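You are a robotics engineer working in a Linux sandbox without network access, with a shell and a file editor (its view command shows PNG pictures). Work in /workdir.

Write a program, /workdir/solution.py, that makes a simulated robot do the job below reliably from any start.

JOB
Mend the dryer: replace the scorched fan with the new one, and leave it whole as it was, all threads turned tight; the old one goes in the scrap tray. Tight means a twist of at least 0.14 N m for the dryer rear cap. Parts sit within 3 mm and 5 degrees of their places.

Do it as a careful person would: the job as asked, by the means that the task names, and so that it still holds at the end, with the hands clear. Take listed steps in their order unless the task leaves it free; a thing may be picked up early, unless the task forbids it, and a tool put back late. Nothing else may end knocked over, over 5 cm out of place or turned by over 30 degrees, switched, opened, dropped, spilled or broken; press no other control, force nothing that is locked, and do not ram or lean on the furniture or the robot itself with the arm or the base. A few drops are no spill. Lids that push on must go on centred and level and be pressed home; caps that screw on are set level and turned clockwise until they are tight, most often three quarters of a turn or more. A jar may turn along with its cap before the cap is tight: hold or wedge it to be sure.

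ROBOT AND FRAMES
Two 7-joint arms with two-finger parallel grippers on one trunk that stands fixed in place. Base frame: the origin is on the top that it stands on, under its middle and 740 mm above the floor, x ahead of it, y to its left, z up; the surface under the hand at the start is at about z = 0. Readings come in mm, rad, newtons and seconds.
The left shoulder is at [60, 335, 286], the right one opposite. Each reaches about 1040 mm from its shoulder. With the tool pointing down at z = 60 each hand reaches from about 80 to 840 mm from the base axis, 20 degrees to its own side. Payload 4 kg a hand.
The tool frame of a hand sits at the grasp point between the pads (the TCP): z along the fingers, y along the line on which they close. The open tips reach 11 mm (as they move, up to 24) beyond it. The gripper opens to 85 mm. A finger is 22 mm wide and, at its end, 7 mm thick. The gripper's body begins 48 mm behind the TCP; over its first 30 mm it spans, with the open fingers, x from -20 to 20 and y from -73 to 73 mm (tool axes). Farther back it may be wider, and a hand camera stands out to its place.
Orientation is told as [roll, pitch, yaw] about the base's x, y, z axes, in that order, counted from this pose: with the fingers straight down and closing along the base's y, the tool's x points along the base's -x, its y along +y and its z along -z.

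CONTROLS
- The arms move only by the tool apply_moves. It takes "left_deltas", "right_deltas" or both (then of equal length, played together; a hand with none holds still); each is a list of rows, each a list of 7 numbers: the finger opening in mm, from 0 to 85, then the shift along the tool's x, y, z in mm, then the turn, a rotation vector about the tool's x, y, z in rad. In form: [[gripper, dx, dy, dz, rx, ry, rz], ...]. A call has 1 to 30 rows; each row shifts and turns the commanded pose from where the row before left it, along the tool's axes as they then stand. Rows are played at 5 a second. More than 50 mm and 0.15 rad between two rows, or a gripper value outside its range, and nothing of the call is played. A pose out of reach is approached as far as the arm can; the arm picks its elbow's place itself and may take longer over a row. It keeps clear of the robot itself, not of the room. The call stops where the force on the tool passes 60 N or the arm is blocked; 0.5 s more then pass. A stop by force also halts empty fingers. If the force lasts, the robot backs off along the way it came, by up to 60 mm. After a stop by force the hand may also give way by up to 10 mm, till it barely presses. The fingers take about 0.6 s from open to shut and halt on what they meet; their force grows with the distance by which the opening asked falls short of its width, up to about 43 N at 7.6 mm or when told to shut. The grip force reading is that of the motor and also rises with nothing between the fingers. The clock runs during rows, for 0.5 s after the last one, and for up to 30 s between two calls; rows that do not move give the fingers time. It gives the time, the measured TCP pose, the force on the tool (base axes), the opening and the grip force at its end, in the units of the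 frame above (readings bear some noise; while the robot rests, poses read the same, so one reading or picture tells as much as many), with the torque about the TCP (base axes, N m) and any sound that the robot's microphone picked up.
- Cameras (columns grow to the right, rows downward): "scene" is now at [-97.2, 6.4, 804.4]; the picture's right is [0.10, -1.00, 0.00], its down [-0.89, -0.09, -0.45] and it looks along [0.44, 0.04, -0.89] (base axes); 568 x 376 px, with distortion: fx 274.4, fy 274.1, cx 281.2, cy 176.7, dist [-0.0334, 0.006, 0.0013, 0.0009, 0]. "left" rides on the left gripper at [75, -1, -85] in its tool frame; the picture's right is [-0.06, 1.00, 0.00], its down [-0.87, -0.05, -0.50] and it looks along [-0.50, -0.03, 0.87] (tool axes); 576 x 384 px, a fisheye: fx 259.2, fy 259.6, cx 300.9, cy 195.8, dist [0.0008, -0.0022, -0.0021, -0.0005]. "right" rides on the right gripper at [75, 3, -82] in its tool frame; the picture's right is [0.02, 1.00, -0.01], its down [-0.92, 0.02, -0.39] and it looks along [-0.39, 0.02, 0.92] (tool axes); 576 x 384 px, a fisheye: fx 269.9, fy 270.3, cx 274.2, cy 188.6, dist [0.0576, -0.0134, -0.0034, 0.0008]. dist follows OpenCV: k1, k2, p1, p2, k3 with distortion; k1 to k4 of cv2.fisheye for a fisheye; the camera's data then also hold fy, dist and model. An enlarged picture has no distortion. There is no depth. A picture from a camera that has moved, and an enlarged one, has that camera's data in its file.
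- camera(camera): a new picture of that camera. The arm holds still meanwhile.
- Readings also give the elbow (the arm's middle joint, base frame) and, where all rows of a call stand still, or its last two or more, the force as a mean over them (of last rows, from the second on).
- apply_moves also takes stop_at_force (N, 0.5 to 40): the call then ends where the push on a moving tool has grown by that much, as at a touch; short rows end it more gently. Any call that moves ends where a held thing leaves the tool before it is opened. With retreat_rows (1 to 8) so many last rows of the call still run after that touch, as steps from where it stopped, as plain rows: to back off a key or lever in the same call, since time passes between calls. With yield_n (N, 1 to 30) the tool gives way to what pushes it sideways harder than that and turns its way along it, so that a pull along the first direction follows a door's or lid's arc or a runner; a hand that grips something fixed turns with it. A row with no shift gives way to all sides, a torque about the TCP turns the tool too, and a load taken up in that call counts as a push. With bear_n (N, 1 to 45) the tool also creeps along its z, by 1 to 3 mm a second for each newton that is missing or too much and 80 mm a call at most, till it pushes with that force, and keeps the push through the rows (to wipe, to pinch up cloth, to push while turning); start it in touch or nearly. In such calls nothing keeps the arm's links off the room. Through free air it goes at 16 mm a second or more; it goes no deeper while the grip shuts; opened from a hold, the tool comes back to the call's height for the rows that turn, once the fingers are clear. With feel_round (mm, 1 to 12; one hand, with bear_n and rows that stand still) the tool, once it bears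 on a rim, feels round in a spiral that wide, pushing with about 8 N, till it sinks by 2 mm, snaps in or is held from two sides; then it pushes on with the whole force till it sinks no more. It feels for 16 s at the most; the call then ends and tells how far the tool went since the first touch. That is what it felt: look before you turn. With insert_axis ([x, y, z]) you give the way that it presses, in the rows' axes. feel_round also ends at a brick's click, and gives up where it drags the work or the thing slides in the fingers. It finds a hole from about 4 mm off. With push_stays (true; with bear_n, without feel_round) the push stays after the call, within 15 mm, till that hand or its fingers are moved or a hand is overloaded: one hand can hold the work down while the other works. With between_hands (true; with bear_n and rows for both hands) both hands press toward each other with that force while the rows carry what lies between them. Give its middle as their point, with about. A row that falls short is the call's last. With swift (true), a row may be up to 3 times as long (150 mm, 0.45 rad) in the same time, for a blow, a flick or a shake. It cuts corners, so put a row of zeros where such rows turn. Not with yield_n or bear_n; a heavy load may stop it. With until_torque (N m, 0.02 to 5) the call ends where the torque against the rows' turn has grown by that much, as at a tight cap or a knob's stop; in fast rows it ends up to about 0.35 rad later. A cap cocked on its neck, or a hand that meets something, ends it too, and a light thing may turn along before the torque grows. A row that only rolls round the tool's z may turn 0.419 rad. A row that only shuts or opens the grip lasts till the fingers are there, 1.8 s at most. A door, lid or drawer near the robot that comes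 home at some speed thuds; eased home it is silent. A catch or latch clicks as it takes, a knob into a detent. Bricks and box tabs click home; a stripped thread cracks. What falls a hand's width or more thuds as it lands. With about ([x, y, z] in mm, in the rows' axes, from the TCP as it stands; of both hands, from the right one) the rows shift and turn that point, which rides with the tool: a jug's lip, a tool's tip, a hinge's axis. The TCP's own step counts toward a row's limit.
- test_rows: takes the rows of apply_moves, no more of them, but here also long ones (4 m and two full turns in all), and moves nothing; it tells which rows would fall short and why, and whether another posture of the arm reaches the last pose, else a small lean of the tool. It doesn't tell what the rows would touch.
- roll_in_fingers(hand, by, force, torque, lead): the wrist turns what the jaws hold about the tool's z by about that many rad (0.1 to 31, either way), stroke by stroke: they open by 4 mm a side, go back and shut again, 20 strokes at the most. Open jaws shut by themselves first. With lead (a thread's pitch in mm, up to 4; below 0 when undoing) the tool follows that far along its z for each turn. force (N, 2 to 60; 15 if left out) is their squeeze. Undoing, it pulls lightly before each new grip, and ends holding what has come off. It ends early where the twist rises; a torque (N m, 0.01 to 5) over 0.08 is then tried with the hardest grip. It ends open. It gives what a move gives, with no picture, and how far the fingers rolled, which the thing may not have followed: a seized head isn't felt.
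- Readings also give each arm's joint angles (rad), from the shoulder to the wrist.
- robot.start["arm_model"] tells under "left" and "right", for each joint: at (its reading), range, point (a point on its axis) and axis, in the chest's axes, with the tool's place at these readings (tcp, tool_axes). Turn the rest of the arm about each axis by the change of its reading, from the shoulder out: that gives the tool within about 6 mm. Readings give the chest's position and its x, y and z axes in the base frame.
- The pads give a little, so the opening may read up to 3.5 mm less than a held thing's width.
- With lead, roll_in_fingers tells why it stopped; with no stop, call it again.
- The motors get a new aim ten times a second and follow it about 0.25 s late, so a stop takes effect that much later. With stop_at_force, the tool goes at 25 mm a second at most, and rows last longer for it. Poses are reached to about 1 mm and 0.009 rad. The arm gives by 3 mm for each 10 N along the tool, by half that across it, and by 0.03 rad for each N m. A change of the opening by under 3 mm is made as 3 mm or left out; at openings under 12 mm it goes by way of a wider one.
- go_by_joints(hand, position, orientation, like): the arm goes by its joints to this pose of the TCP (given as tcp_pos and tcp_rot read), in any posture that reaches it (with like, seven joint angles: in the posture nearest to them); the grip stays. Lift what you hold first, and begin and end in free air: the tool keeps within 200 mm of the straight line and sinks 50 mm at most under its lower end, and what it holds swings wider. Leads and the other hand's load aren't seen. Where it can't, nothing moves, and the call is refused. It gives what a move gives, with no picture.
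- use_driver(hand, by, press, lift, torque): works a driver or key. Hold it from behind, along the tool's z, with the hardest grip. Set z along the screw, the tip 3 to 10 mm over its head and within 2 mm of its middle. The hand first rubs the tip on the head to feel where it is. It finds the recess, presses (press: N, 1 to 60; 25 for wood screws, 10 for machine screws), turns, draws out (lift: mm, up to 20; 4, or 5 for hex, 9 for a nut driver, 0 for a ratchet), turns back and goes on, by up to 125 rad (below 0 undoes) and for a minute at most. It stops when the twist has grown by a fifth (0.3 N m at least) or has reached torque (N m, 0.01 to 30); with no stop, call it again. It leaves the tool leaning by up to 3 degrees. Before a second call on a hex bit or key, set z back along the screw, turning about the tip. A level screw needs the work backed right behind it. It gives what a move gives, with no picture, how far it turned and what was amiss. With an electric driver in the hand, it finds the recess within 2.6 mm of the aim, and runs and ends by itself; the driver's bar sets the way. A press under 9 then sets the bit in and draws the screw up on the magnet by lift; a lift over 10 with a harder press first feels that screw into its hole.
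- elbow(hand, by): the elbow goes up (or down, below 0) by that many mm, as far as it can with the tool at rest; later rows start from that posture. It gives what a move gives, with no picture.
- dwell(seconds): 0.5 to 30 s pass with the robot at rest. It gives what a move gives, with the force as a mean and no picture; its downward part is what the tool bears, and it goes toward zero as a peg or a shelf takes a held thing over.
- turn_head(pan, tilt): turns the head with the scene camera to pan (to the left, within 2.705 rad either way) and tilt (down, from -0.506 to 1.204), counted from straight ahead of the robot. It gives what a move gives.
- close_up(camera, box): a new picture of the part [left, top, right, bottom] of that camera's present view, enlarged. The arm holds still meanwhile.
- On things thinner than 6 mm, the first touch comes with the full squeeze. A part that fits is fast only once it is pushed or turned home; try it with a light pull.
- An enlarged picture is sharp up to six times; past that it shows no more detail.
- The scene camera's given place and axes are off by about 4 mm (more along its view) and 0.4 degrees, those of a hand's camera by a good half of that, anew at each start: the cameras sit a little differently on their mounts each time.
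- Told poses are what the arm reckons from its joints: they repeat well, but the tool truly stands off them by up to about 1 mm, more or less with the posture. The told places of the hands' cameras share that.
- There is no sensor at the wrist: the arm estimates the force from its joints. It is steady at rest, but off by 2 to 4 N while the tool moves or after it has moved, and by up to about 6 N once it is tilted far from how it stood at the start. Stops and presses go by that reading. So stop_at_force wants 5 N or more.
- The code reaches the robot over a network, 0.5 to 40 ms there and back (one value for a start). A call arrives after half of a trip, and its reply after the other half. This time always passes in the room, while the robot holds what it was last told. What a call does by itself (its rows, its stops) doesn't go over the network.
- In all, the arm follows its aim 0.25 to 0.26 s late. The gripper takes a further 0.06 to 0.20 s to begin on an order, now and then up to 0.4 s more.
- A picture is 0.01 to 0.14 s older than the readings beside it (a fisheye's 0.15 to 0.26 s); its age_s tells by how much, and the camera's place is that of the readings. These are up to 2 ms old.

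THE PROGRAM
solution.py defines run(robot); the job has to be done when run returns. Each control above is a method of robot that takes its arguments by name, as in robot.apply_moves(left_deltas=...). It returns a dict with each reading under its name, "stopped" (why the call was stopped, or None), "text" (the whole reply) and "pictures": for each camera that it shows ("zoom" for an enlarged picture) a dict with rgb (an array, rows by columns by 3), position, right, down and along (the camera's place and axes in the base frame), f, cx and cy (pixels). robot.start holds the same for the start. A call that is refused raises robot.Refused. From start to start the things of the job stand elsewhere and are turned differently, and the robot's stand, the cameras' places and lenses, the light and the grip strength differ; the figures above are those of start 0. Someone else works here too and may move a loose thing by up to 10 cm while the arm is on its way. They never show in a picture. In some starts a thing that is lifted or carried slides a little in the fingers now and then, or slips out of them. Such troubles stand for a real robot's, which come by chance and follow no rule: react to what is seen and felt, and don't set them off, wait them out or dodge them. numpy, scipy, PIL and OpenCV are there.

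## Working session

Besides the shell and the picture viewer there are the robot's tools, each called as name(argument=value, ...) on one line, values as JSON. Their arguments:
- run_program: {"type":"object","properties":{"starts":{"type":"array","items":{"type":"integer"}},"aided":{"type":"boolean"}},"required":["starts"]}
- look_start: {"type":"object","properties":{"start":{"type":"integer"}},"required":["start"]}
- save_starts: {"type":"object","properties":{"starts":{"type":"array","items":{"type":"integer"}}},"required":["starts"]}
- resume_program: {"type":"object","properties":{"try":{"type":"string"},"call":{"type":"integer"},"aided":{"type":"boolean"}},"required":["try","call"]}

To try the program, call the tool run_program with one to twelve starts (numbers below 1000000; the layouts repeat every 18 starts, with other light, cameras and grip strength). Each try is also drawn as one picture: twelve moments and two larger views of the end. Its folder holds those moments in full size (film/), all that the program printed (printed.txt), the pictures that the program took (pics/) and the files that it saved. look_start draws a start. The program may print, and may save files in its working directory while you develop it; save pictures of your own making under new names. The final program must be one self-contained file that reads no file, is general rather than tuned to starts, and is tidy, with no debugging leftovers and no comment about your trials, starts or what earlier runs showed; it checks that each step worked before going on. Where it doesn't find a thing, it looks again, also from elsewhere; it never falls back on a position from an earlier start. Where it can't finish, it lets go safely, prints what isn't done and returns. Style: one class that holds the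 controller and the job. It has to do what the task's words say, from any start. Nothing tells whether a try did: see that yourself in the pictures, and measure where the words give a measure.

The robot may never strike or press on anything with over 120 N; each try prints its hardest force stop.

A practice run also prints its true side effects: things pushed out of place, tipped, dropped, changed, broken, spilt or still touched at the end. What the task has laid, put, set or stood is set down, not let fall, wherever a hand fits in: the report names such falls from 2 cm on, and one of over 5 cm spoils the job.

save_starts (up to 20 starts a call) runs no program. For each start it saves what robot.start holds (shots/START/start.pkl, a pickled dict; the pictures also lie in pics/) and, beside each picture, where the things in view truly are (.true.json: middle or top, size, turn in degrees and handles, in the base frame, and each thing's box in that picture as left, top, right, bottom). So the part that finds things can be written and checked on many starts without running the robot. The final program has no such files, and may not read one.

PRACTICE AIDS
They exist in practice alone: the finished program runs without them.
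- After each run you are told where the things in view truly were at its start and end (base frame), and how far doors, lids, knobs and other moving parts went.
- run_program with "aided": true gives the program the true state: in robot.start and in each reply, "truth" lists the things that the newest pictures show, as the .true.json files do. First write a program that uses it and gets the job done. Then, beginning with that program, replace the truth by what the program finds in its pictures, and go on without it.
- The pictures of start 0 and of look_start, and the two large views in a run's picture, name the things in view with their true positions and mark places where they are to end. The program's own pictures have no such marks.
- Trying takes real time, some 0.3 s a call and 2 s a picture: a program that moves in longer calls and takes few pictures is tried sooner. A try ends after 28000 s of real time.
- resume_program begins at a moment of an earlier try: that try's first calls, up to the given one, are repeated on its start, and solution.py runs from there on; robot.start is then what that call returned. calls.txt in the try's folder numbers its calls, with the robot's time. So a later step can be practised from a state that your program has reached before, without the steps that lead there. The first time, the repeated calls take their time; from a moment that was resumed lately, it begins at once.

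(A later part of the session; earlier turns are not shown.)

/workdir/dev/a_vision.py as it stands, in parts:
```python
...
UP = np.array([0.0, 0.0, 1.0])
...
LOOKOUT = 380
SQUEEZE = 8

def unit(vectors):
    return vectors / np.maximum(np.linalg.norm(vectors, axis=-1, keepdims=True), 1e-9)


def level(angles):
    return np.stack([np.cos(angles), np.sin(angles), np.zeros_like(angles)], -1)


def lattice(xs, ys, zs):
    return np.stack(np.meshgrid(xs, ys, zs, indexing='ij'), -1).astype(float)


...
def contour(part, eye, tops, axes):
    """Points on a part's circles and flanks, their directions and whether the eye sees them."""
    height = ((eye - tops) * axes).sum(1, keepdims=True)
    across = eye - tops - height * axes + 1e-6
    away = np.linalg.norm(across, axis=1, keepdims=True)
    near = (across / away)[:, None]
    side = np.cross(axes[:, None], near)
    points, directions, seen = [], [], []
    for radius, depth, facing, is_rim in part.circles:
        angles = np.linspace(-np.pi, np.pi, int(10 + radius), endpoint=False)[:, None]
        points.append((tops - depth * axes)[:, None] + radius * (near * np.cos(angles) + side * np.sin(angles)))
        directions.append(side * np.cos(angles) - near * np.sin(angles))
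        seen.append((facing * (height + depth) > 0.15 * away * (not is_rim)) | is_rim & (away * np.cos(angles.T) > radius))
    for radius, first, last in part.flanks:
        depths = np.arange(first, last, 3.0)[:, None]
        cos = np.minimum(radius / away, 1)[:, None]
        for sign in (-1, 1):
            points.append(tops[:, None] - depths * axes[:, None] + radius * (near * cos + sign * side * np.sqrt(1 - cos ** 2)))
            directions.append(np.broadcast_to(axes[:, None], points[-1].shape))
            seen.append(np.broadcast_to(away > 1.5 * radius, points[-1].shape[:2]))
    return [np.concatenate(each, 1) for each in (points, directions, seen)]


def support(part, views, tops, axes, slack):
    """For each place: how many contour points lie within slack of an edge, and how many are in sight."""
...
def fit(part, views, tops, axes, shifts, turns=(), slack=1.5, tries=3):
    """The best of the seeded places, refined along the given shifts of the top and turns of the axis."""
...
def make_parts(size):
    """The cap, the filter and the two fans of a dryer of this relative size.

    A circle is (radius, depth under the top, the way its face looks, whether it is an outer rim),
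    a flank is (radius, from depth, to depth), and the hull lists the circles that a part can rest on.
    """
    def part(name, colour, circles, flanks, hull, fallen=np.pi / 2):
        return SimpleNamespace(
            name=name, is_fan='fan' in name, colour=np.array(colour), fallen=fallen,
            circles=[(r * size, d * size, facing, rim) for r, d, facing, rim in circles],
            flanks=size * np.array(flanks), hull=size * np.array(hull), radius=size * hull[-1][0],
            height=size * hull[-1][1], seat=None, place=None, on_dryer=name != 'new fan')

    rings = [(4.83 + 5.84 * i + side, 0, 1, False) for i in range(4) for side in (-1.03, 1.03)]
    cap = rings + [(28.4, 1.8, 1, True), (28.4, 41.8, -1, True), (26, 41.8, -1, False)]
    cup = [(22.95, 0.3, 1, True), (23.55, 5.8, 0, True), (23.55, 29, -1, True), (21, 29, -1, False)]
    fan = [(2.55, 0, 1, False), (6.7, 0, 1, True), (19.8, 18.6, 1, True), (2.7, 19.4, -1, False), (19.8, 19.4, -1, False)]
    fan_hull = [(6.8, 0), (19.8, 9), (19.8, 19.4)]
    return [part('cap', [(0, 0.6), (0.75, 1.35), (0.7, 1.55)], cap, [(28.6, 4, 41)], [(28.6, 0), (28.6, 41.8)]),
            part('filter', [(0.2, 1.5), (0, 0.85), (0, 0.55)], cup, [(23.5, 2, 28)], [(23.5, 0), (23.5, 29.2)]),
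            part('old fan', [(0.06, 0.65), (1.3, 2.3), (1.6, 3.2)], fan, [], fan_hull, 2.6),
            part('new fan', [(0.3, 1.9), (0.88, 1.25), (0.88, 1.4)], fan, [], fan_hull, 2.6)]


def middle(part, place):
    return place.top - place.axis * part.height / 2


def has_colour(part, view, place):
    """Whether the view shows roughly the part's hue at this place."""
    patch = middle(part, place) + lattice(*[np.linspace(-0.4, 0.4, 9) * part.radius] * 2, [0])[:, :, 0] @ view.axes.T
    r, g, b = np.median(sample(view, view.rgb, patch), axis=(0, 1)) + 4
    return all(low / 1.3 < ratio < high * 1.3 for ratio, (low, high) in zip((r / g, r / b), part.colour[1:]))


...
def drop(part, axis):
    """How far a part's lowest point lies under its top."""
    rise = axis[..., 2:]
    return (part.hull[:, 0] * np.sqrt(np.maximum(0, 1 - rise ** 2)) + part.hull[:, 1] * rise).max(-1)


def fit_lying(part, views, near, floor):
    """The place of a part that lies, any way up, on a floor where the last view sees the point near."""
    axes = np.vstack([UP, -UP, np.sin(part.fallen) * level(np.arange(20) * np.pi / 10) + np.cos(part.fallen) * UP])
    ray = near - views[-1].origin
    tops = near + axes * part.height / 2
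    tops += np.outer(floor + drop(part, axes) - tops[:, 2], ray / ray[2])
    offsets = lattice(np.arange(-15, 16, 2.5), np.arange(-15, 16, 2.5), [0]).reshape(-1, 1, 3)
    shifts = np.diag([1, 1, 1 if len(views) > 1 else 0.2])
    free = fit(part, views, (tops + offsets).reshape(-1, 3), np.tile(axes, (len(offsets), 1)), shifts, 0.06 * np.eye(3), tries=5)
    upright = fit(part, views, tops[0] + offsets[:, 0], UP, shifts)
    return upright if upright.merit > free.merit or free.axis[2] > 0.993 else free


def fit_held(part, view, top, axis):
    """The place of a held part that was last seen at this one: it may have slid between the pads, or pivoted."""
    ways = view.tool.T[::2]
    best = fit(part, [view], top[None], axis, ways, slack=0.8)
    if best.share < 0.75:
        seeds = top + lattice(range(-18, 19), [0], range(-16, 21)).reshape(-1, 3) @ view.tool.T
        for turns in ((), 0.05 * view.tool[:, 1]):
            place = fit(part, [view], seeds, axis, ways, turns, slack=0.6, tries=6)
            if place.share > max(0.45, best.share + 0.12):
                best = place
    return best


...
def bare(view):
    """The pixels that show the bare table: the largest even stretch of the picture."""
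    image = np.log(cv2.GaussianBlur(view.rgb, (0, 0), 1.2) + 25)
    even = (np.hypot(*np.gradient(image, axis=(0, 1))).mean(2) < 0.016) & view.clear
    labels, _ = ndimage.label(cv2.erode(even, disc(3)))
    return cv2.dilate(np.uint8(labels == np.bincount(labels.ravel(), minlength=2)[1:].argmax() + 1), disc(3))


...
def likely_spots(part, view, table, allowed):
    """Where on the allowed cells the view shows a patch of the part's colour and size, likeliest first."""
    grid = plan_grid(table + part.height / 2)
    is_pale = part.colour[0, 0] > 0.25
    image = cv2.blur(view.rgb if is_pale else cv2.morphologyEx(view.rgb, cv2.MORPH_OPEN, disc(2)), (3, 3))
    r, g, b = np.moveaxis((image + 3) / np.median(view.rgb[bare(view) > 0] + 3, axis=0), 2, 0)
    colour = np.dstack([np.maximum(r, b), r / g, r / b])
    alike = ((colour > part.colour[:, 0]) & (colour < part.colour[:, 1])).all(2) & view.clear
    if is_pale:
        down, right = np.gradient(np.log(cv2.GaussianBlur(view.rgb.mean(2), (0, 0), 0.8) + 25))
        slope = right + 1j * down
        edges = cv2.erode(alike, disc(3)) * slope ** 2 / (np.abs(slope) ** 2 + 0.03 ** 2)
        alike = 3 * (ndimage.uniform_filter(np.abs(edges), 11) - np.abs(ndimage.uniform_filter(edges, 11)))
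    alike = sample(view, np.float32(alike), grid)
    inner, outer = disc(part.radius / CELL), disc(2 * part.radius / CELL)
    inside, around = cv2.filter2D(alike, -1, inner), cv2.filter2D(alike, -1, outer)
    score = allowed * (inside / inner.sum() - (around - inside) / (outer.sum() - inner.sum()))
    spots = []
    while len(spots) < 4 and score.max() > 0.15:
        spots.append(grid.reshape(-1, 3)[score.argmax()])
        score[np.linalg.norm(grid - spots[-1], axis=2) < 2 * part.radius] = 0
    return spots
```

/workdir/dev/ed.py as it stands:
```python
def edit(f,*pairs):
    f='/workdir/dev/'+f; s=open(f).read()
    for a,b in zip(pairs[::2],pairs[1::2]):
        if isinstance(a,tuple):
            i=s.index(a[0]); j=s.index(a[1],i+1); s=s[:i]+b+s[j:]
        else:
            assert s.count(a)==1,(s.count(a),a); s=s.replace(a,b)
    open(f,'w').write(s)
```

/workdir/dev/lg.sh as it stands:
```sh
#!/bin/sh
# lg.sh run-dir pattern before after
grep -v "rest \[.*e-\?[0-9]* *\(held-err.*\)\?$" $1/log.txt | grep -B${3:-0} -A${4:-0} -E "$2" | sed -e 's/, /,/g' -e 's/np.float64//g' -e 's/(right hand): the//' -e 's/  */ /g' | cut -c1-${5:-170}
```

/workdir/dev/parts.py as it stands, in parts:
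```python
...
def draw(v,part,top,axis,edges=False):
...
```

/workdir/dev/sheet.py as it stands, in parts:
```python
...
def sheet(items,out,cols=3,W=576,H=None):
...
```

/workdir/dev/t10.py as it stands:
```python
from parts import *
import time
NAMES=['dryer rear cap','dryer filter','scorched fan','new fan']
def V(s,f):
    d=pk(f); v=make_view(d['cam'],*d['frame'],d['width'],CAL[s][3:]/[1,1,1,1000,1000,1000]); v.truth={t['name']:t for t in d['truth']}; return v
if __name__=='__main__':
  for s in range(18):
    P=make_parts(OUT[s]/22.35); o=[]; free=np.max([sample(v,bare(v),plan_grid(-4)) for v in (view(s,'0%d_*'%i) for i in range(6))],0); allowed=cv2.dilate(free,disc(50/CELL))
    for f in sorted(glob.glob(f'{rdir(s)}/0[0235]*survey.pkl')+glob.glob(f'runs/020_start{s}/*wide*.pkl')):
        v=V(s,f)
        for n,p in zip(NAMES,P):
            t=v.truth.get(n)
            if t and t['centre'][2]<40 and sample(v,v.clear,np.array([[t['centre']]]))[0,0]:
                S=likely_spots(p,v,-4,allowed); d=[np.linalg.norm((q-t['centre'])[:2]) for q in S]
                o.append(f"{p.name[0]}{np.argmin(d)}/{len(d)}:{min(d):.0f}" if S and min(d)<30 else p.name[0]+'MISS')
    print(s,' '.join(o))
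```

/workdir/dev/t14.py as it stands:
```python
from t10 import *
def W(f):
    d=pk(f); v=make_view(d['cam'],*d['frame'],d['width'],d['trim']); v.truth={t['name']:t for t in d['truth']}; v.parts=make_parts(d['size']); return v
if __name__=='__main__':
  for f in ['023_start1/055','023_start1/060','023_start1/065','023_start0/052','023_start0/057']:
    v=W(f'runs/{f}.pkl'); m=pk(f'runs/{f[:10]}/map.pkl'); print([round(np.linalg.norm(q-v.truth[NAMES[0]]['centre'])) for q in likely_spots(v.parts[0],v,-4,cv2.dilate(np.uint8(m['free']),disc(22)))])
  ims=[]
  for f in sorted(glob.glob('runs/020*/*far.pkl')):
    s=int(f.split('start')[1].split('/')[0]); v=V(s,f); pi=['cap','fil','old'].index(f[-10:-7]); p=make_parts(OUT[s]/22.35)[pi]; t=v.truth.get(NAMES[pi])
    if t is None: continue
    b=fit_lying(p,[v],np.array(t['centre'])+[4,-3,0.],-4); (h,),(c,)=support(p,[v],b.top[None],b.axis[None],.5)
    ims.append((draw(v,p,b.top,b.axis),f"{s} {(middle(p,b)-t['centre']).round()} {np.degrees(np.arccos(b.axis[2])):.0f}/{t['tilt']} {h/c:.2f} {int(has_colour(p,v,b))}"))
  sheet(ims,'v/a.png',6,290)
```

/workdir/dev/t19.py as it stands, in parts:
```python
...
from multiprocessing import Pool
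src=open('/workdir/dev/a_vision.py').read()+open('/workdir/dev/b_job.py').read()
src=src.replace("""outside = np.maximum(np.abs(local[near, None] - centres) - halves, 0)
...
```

View /workdir/v/a.png

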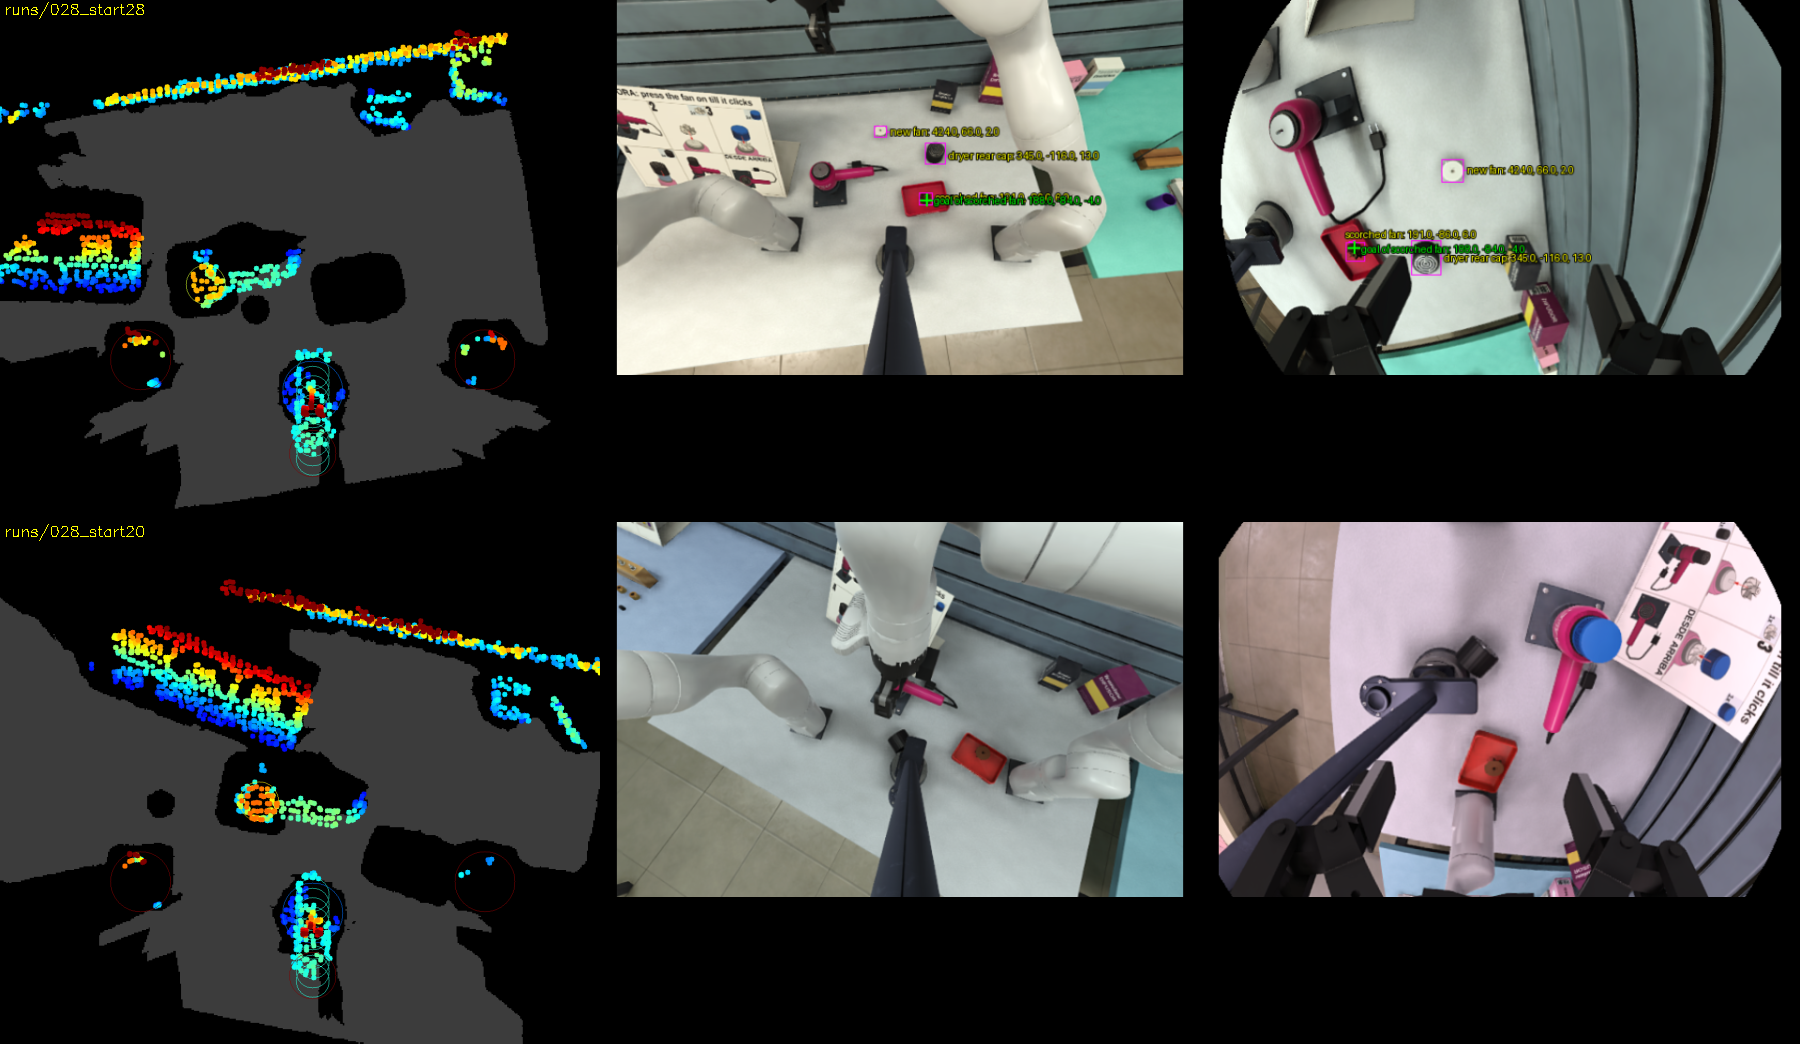

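```bash
cd /workdir && dev/lg.sh runs/028_start28 "passed its" 1 0 200 | head -3; cat > dev/t21.py <<'E'
from t14 import *
import re,ast
PN=['cap','filter','old fan','new fan']
def sees(pattern):
    for d in sorted(glob.glob(pattern)):
        for l in open(d+'/log.txt'):
            m=re.search(r'SEE (\d+) (.*) (True|False) (\S+) share (\S+) colour (\S+) (\[.*?\]) (\[.*?\]) foot (\S+)',l)
            if m: yield SimpleNamespace(d=d,n=int(m[1]),pi=PN.index(m[2]),ok=m[3]=='True',s=float(m[4]),top=np.array(eval(m[7])),axis=unit(np.array(eval(m[8]))),foot=float(m[9]))
if __name__=='__main__':
    want={'runs/028_start28':[101,104,117,121,124,129,135,144,162,168,177,183,53],'runs/028_start25':[76,98,119,148,166,231,237,244,281,302,309]}; ims=[]
    for e in sees('runs/028_start2[58]'):
        if e.n in want[e.d]:
            v=W(f'{e.d}/{e.n:03d}.pkl'); ims.append((draw(v,v.parts[e.pi],e.top,e.axis),f'{e.d[-2:]} {e.n} {e.s}'))
    sheet(ims,'v/a.png',6,300)
E
python dev/t21.py
```

```text
 798 L:locate/lookouts/change_to/swing [-60.7,-96.5,406.9] F [0.9,-0.8,-1.6] Tz -0.03 g 85.0 0.1 q [0.2,1.5,1.0] e54 SHORT 
 805 L:locate/lookouts/change_to/swing [526.4,-74.9,393.0] F [0.3,-1.1,1.5] Tz -0.12 g 85.0 0.1 q [-0.1,2.0,-0.4] e7 STOP row 27 (left hand): the force on the tool passed its limit at 75 SHORT 
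 TROUBLE stopped in row 27 (left hand): the force on the tool passed its limit at 75 N (the readings are from after the stop); the commanded pose is now the measured one
```

View /workdir/v/a.png

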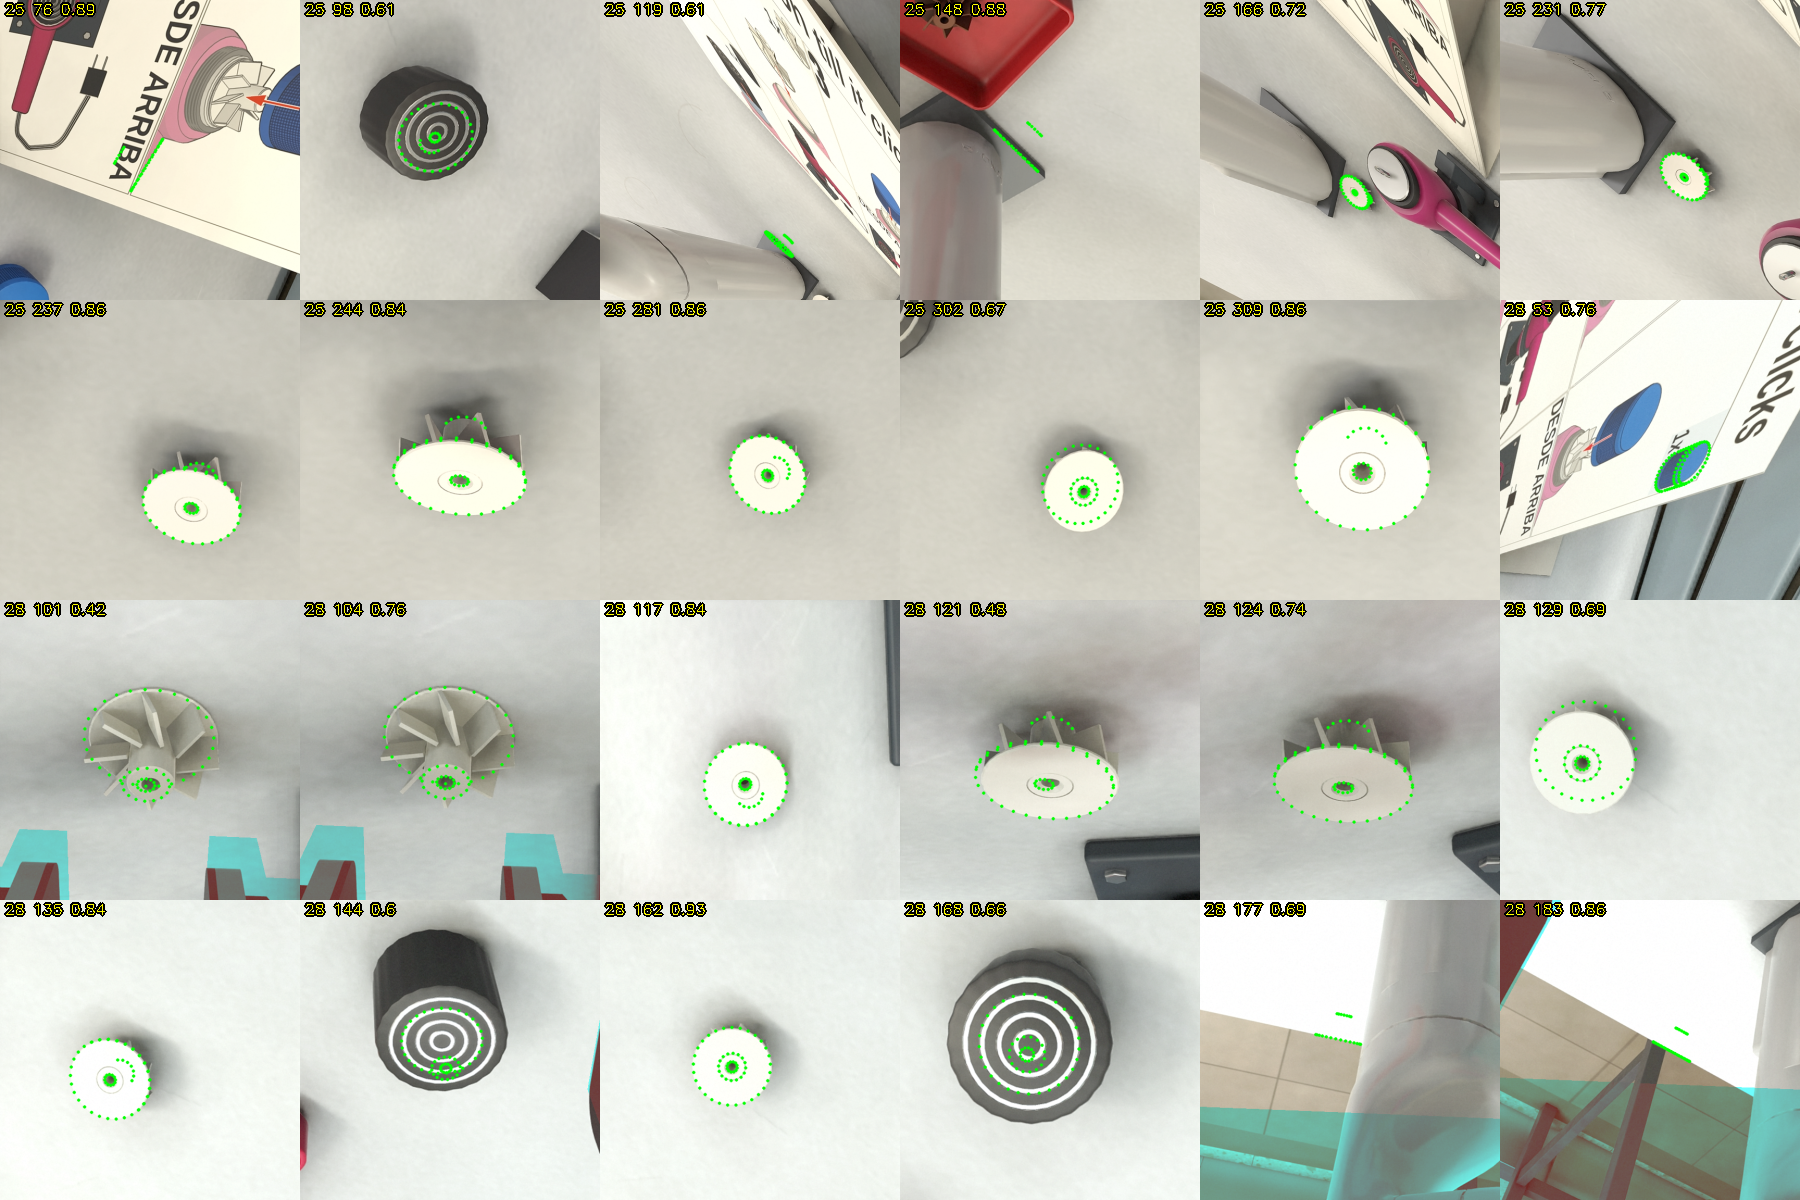

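```bash
cd /workdir && cat > /tmp/e.py <<'E'
from ed import edit
edit('a_vision.py',
"fan = [(2.55, 0, 1, False), (6.7, 0, 1, True), (19.8, 18.6, 1, True), (2.7, 19.4, -1, False), (19.8, 19.4, -1, False)]",
"fan = [(2.55, 0, 1, False), (6.7, 0, 1, False), (19.8, 18.6, 1, False)] + [(r, 19.4, -1, False) for r in (2.7, 6.7, 19.8)]",
"0.15 * away * (not is_rim)", "0.25 * away * (not is_rim)",
"SQUEEZE = 8", "SQUEEZE = 15",
("def fit_lying", "def fit_held"), '''def fit_lying(part, views, near, floor):
    """The place of a part on a floor, about where the last view sees the point near.

    It stands, is upside down or has fallen over, unless a lean against something fits clearly better.
    """
    ray = near - views[-1].origin
    offsets = lattice(np.arange(-20, 21, 2.5), np.arange(-20, 21, 2.5), [0]).reshape(-1, 1, 3)
    shifts = np.diag([1, 1, 1 if len(views) > 1 else 0.2])
    fallen = np.sin(part.fallen) * level(np.arange(20) * np.pi / 10) + np.cos(part.fallen) * UP
    places = []
    for axes, turns in ((UP[None], ()), (-UP[None], ()), (fallen, 0.08 * UP)):
        tops = near + axes * part.height / 2
        tops += np.outer(floor + drop(part, axes) - tops[:, 2], ray / ray[2])
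        places.append(fit(part, views, (tops + offsets).reshape(-1, 3), np.tile(axes, (len(offsets), 1)), shifts, turns))
    best = max(places, key=lambda place: place.merit)
    leaning = fit(part, views, best.top[None], best.axis, shifts, 0.06 * np.eye(3))
    if leaning.share > best.share + 0.15 and leaning.axis @ best.axis < 0.993:
        best = leaning
    if len(views) > 1:
        best = fit(part, views[-1:], best.top[None], best.axis, 0.5 * views[-1].axes.T[:2], slack=0.7)
    return best


''',
"        alike = 3 * (ndimage.uniform_filter(np.abs(edges), 11) - np.abs(ndimage.uniform_filter(edges, 11)))\n",
"        blades = 3 * (ndimage.uniform_filter(np.abs(edges), 11) - np.abs(ndimage.uniform_filter(edges, 11)))\n        alike = blades + 0.4 * (alike > bare(view))\n")
E
PYTHONPATH=dev python /tmp/e.py; cat > dev/t22.py <<'E'
from t21 import *
from multiprocessing import Pool
def fresh(d,n,name):
    for k in (n+1,n):
        try: t={t['name']:t for t in pk(f'{d}/{k:03d}.pkl')['truth']}.get(name)
        except FileNotFoundError: continue
        if t: return t
def one(e):
    v=W(f'{e.d}/{e.n:03d}.pkl'); p=v.parts[e.pi]; t=fresh(e.d,e.n,NAMES[e.pi]); c=e.top-e.axis*p.height/2
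    true=t is not None and np.linalg.norm(c-t['centre'])<20
    b=fit_lying(p,[v],c+[4,-3,0],t['foot_top_z'][0]-1.5 if true and t['tilt'] in (0,180) else -4)
    (h,),(k,)=support(p,[v],b.top[None],b.axis[None],.5)
    return e.d[5:],e.n,e.pi,true,h/max(k,25),has_colour(p,v,b),np.degrees(np.arccos(np.clip(b.axis[2],-1,1))),t['tilt'] if true else -1,(middle(p,b)-(t['centre'] if true else 0)).round(),int(k)
if __name__=='__main__':
    L=[e for e in sees('runs/02[678]_*') if e.foot<60]; rng=np.random.default_rng(0); cnt={}; M=[]
    for i in rng.permutation(len(L)):
        e=L[i]; k=(e.d,e.pi,tuple((e.top//40)[:2]),round(e.axis[2]*3),e.ok); cnt[k]=cnt.get(k,0)+1
        if cnt[k]<=(2 if e.ok else 1) and (e.ok or e.s>.45): M.append(e)
    print(len(L),len(M)); R=Pool(2).map(one,M); pickle.dump(R,open('v/t22.pkl','wb'))
    for pi in range(4):
        T=[r for r in R if r[2]==pi and r[3]]; F=[r for r in R if r[2]==pi and not r[3]]
        print(PN[pi],len(T),np.percentile([r[4] for r in T],[0,5,25,50]).round(2),len(F),sum(r[4]>.6 and r[5] for r in F))
    for r in sorted(R,key=lambda r:r[2:4]):
        if r[3] and (r[4]<.62 or not r[5] or abs(r[6]-r[7])>8) or not r[3] and r[4]>.6 and r[5]: print(*r[:4],round(r[4],2),r[5],round(r[6]),*r[7:])
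E
time python dev/t22.py
```

```text
2330 498
cap 54 [0.55 0.73 0.9  0.98] 32 7
filter 59 [0.52 0.66 0.95 0.98] 15 2
old fan 54 [0.65 0.84 0.89 0.91] 80 0
new fan 92 [0.57 0.66 0.77 0.85] 112 12
027_start15 58 0 False 1.0 True 0 -1 [ 372. -195.   16.] 263
028_start27 75 0 False 0.71 True 90 -1 [444.  34.  26.] 83
028_start27 26 0 False 0.6 True 90 -1 [ 304. -455.   26.] 70
028_start29 93 0 False 0.66 True 90 -1 [ 580. -157.   27.] 87
028_start29 91 0 False 0.72 True 90 -1 [332. 267.  27.] 87
028_start29 129 0 False 0.67 True 90 -1 [332. 275.  27.] 87
028_start23 33 0 False 0.6 True 90 -1 [-129.   -3.   24.] 70
028_start23 94 0 True 0.55 True 90 90 [-1.  1. -3.] 259
028_start20 61 1 False 1.05 True 0 -1 [ 434. -149.   12.] 46
028_start20 64 1 False 0.87 True 0 -1 [ 434. -149.   12.] 74
026_start17 101 1 True 0.52 True 90 90 [-9.  1. -5.] 80
028_start21 28 1 True 0.7 True 180 0 [ 1.  1. -1.] 104
028_start20 43 2 True 1.04 True 180 170 [ 1. -6. -3.] 60
028_start20 44 2 True 1.04 True 180 170 [ 1. -7. -4.] 60
028_start20 40 2 True 1.02 True 180 170 [ 1. -7. -4.] 60
028_start28 137 3 False 0.92 True 180 -1 [409.  58.   3.] 57
028_start25 124 3 False 0.72 True 148 -1 [ 410. -147.    8.] 22
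028_start28 129 3 False 0.98 True 180 -1 [408.  58.   4.] 57
027_start15 43 3 False 0.68 True 180 -1 [ 383. -217.    4.] 57
028_start25 166 3 False 0.68 True 180 -1 [ 91. 238.   7.] 57
028_start25 186 3 False 0.71 True 180 -1 [ 90. 239.   6.] 57
028_start25 403 3 False 0.98 True 180 -1 [ 360. -281.    6.] 57
026_start9 48 3 False 0.62 True 0 -1 [ 403. -255.    6.] 58
028_start19 50 3 False 0.63 True 0 -1 [ 374. -121.    6.] 58
026_start17 45 3 False 0.86 True 0 -1 [271. 200.   6.] 57
026_start8 45 3 False 0.81 True 0 -1 [175. 302.   8.] 60
028_start25 274 3 False 1.02 True 180 -1 [ 359. -278.    6.] 57
028_start28 95 3 True 0.62 True 0 0 [ 1. -1. -1.] 57
028_start28 149 3 True 0.96 True 145 180 [-5.  1.  2.] 57
028_start26 65 3 True 0.57 True 0 0 [ 2. -0. -1.] 60
028_start25 395 3 True 0.96 True 149 180 [ 3. -3.  0.] 57
028_start25 262 3 True 1.02 True 180 120 [-10. -23.  -7.] 57
real	2m39.300s
user	4m53.774s
sys	0m12.225s
```

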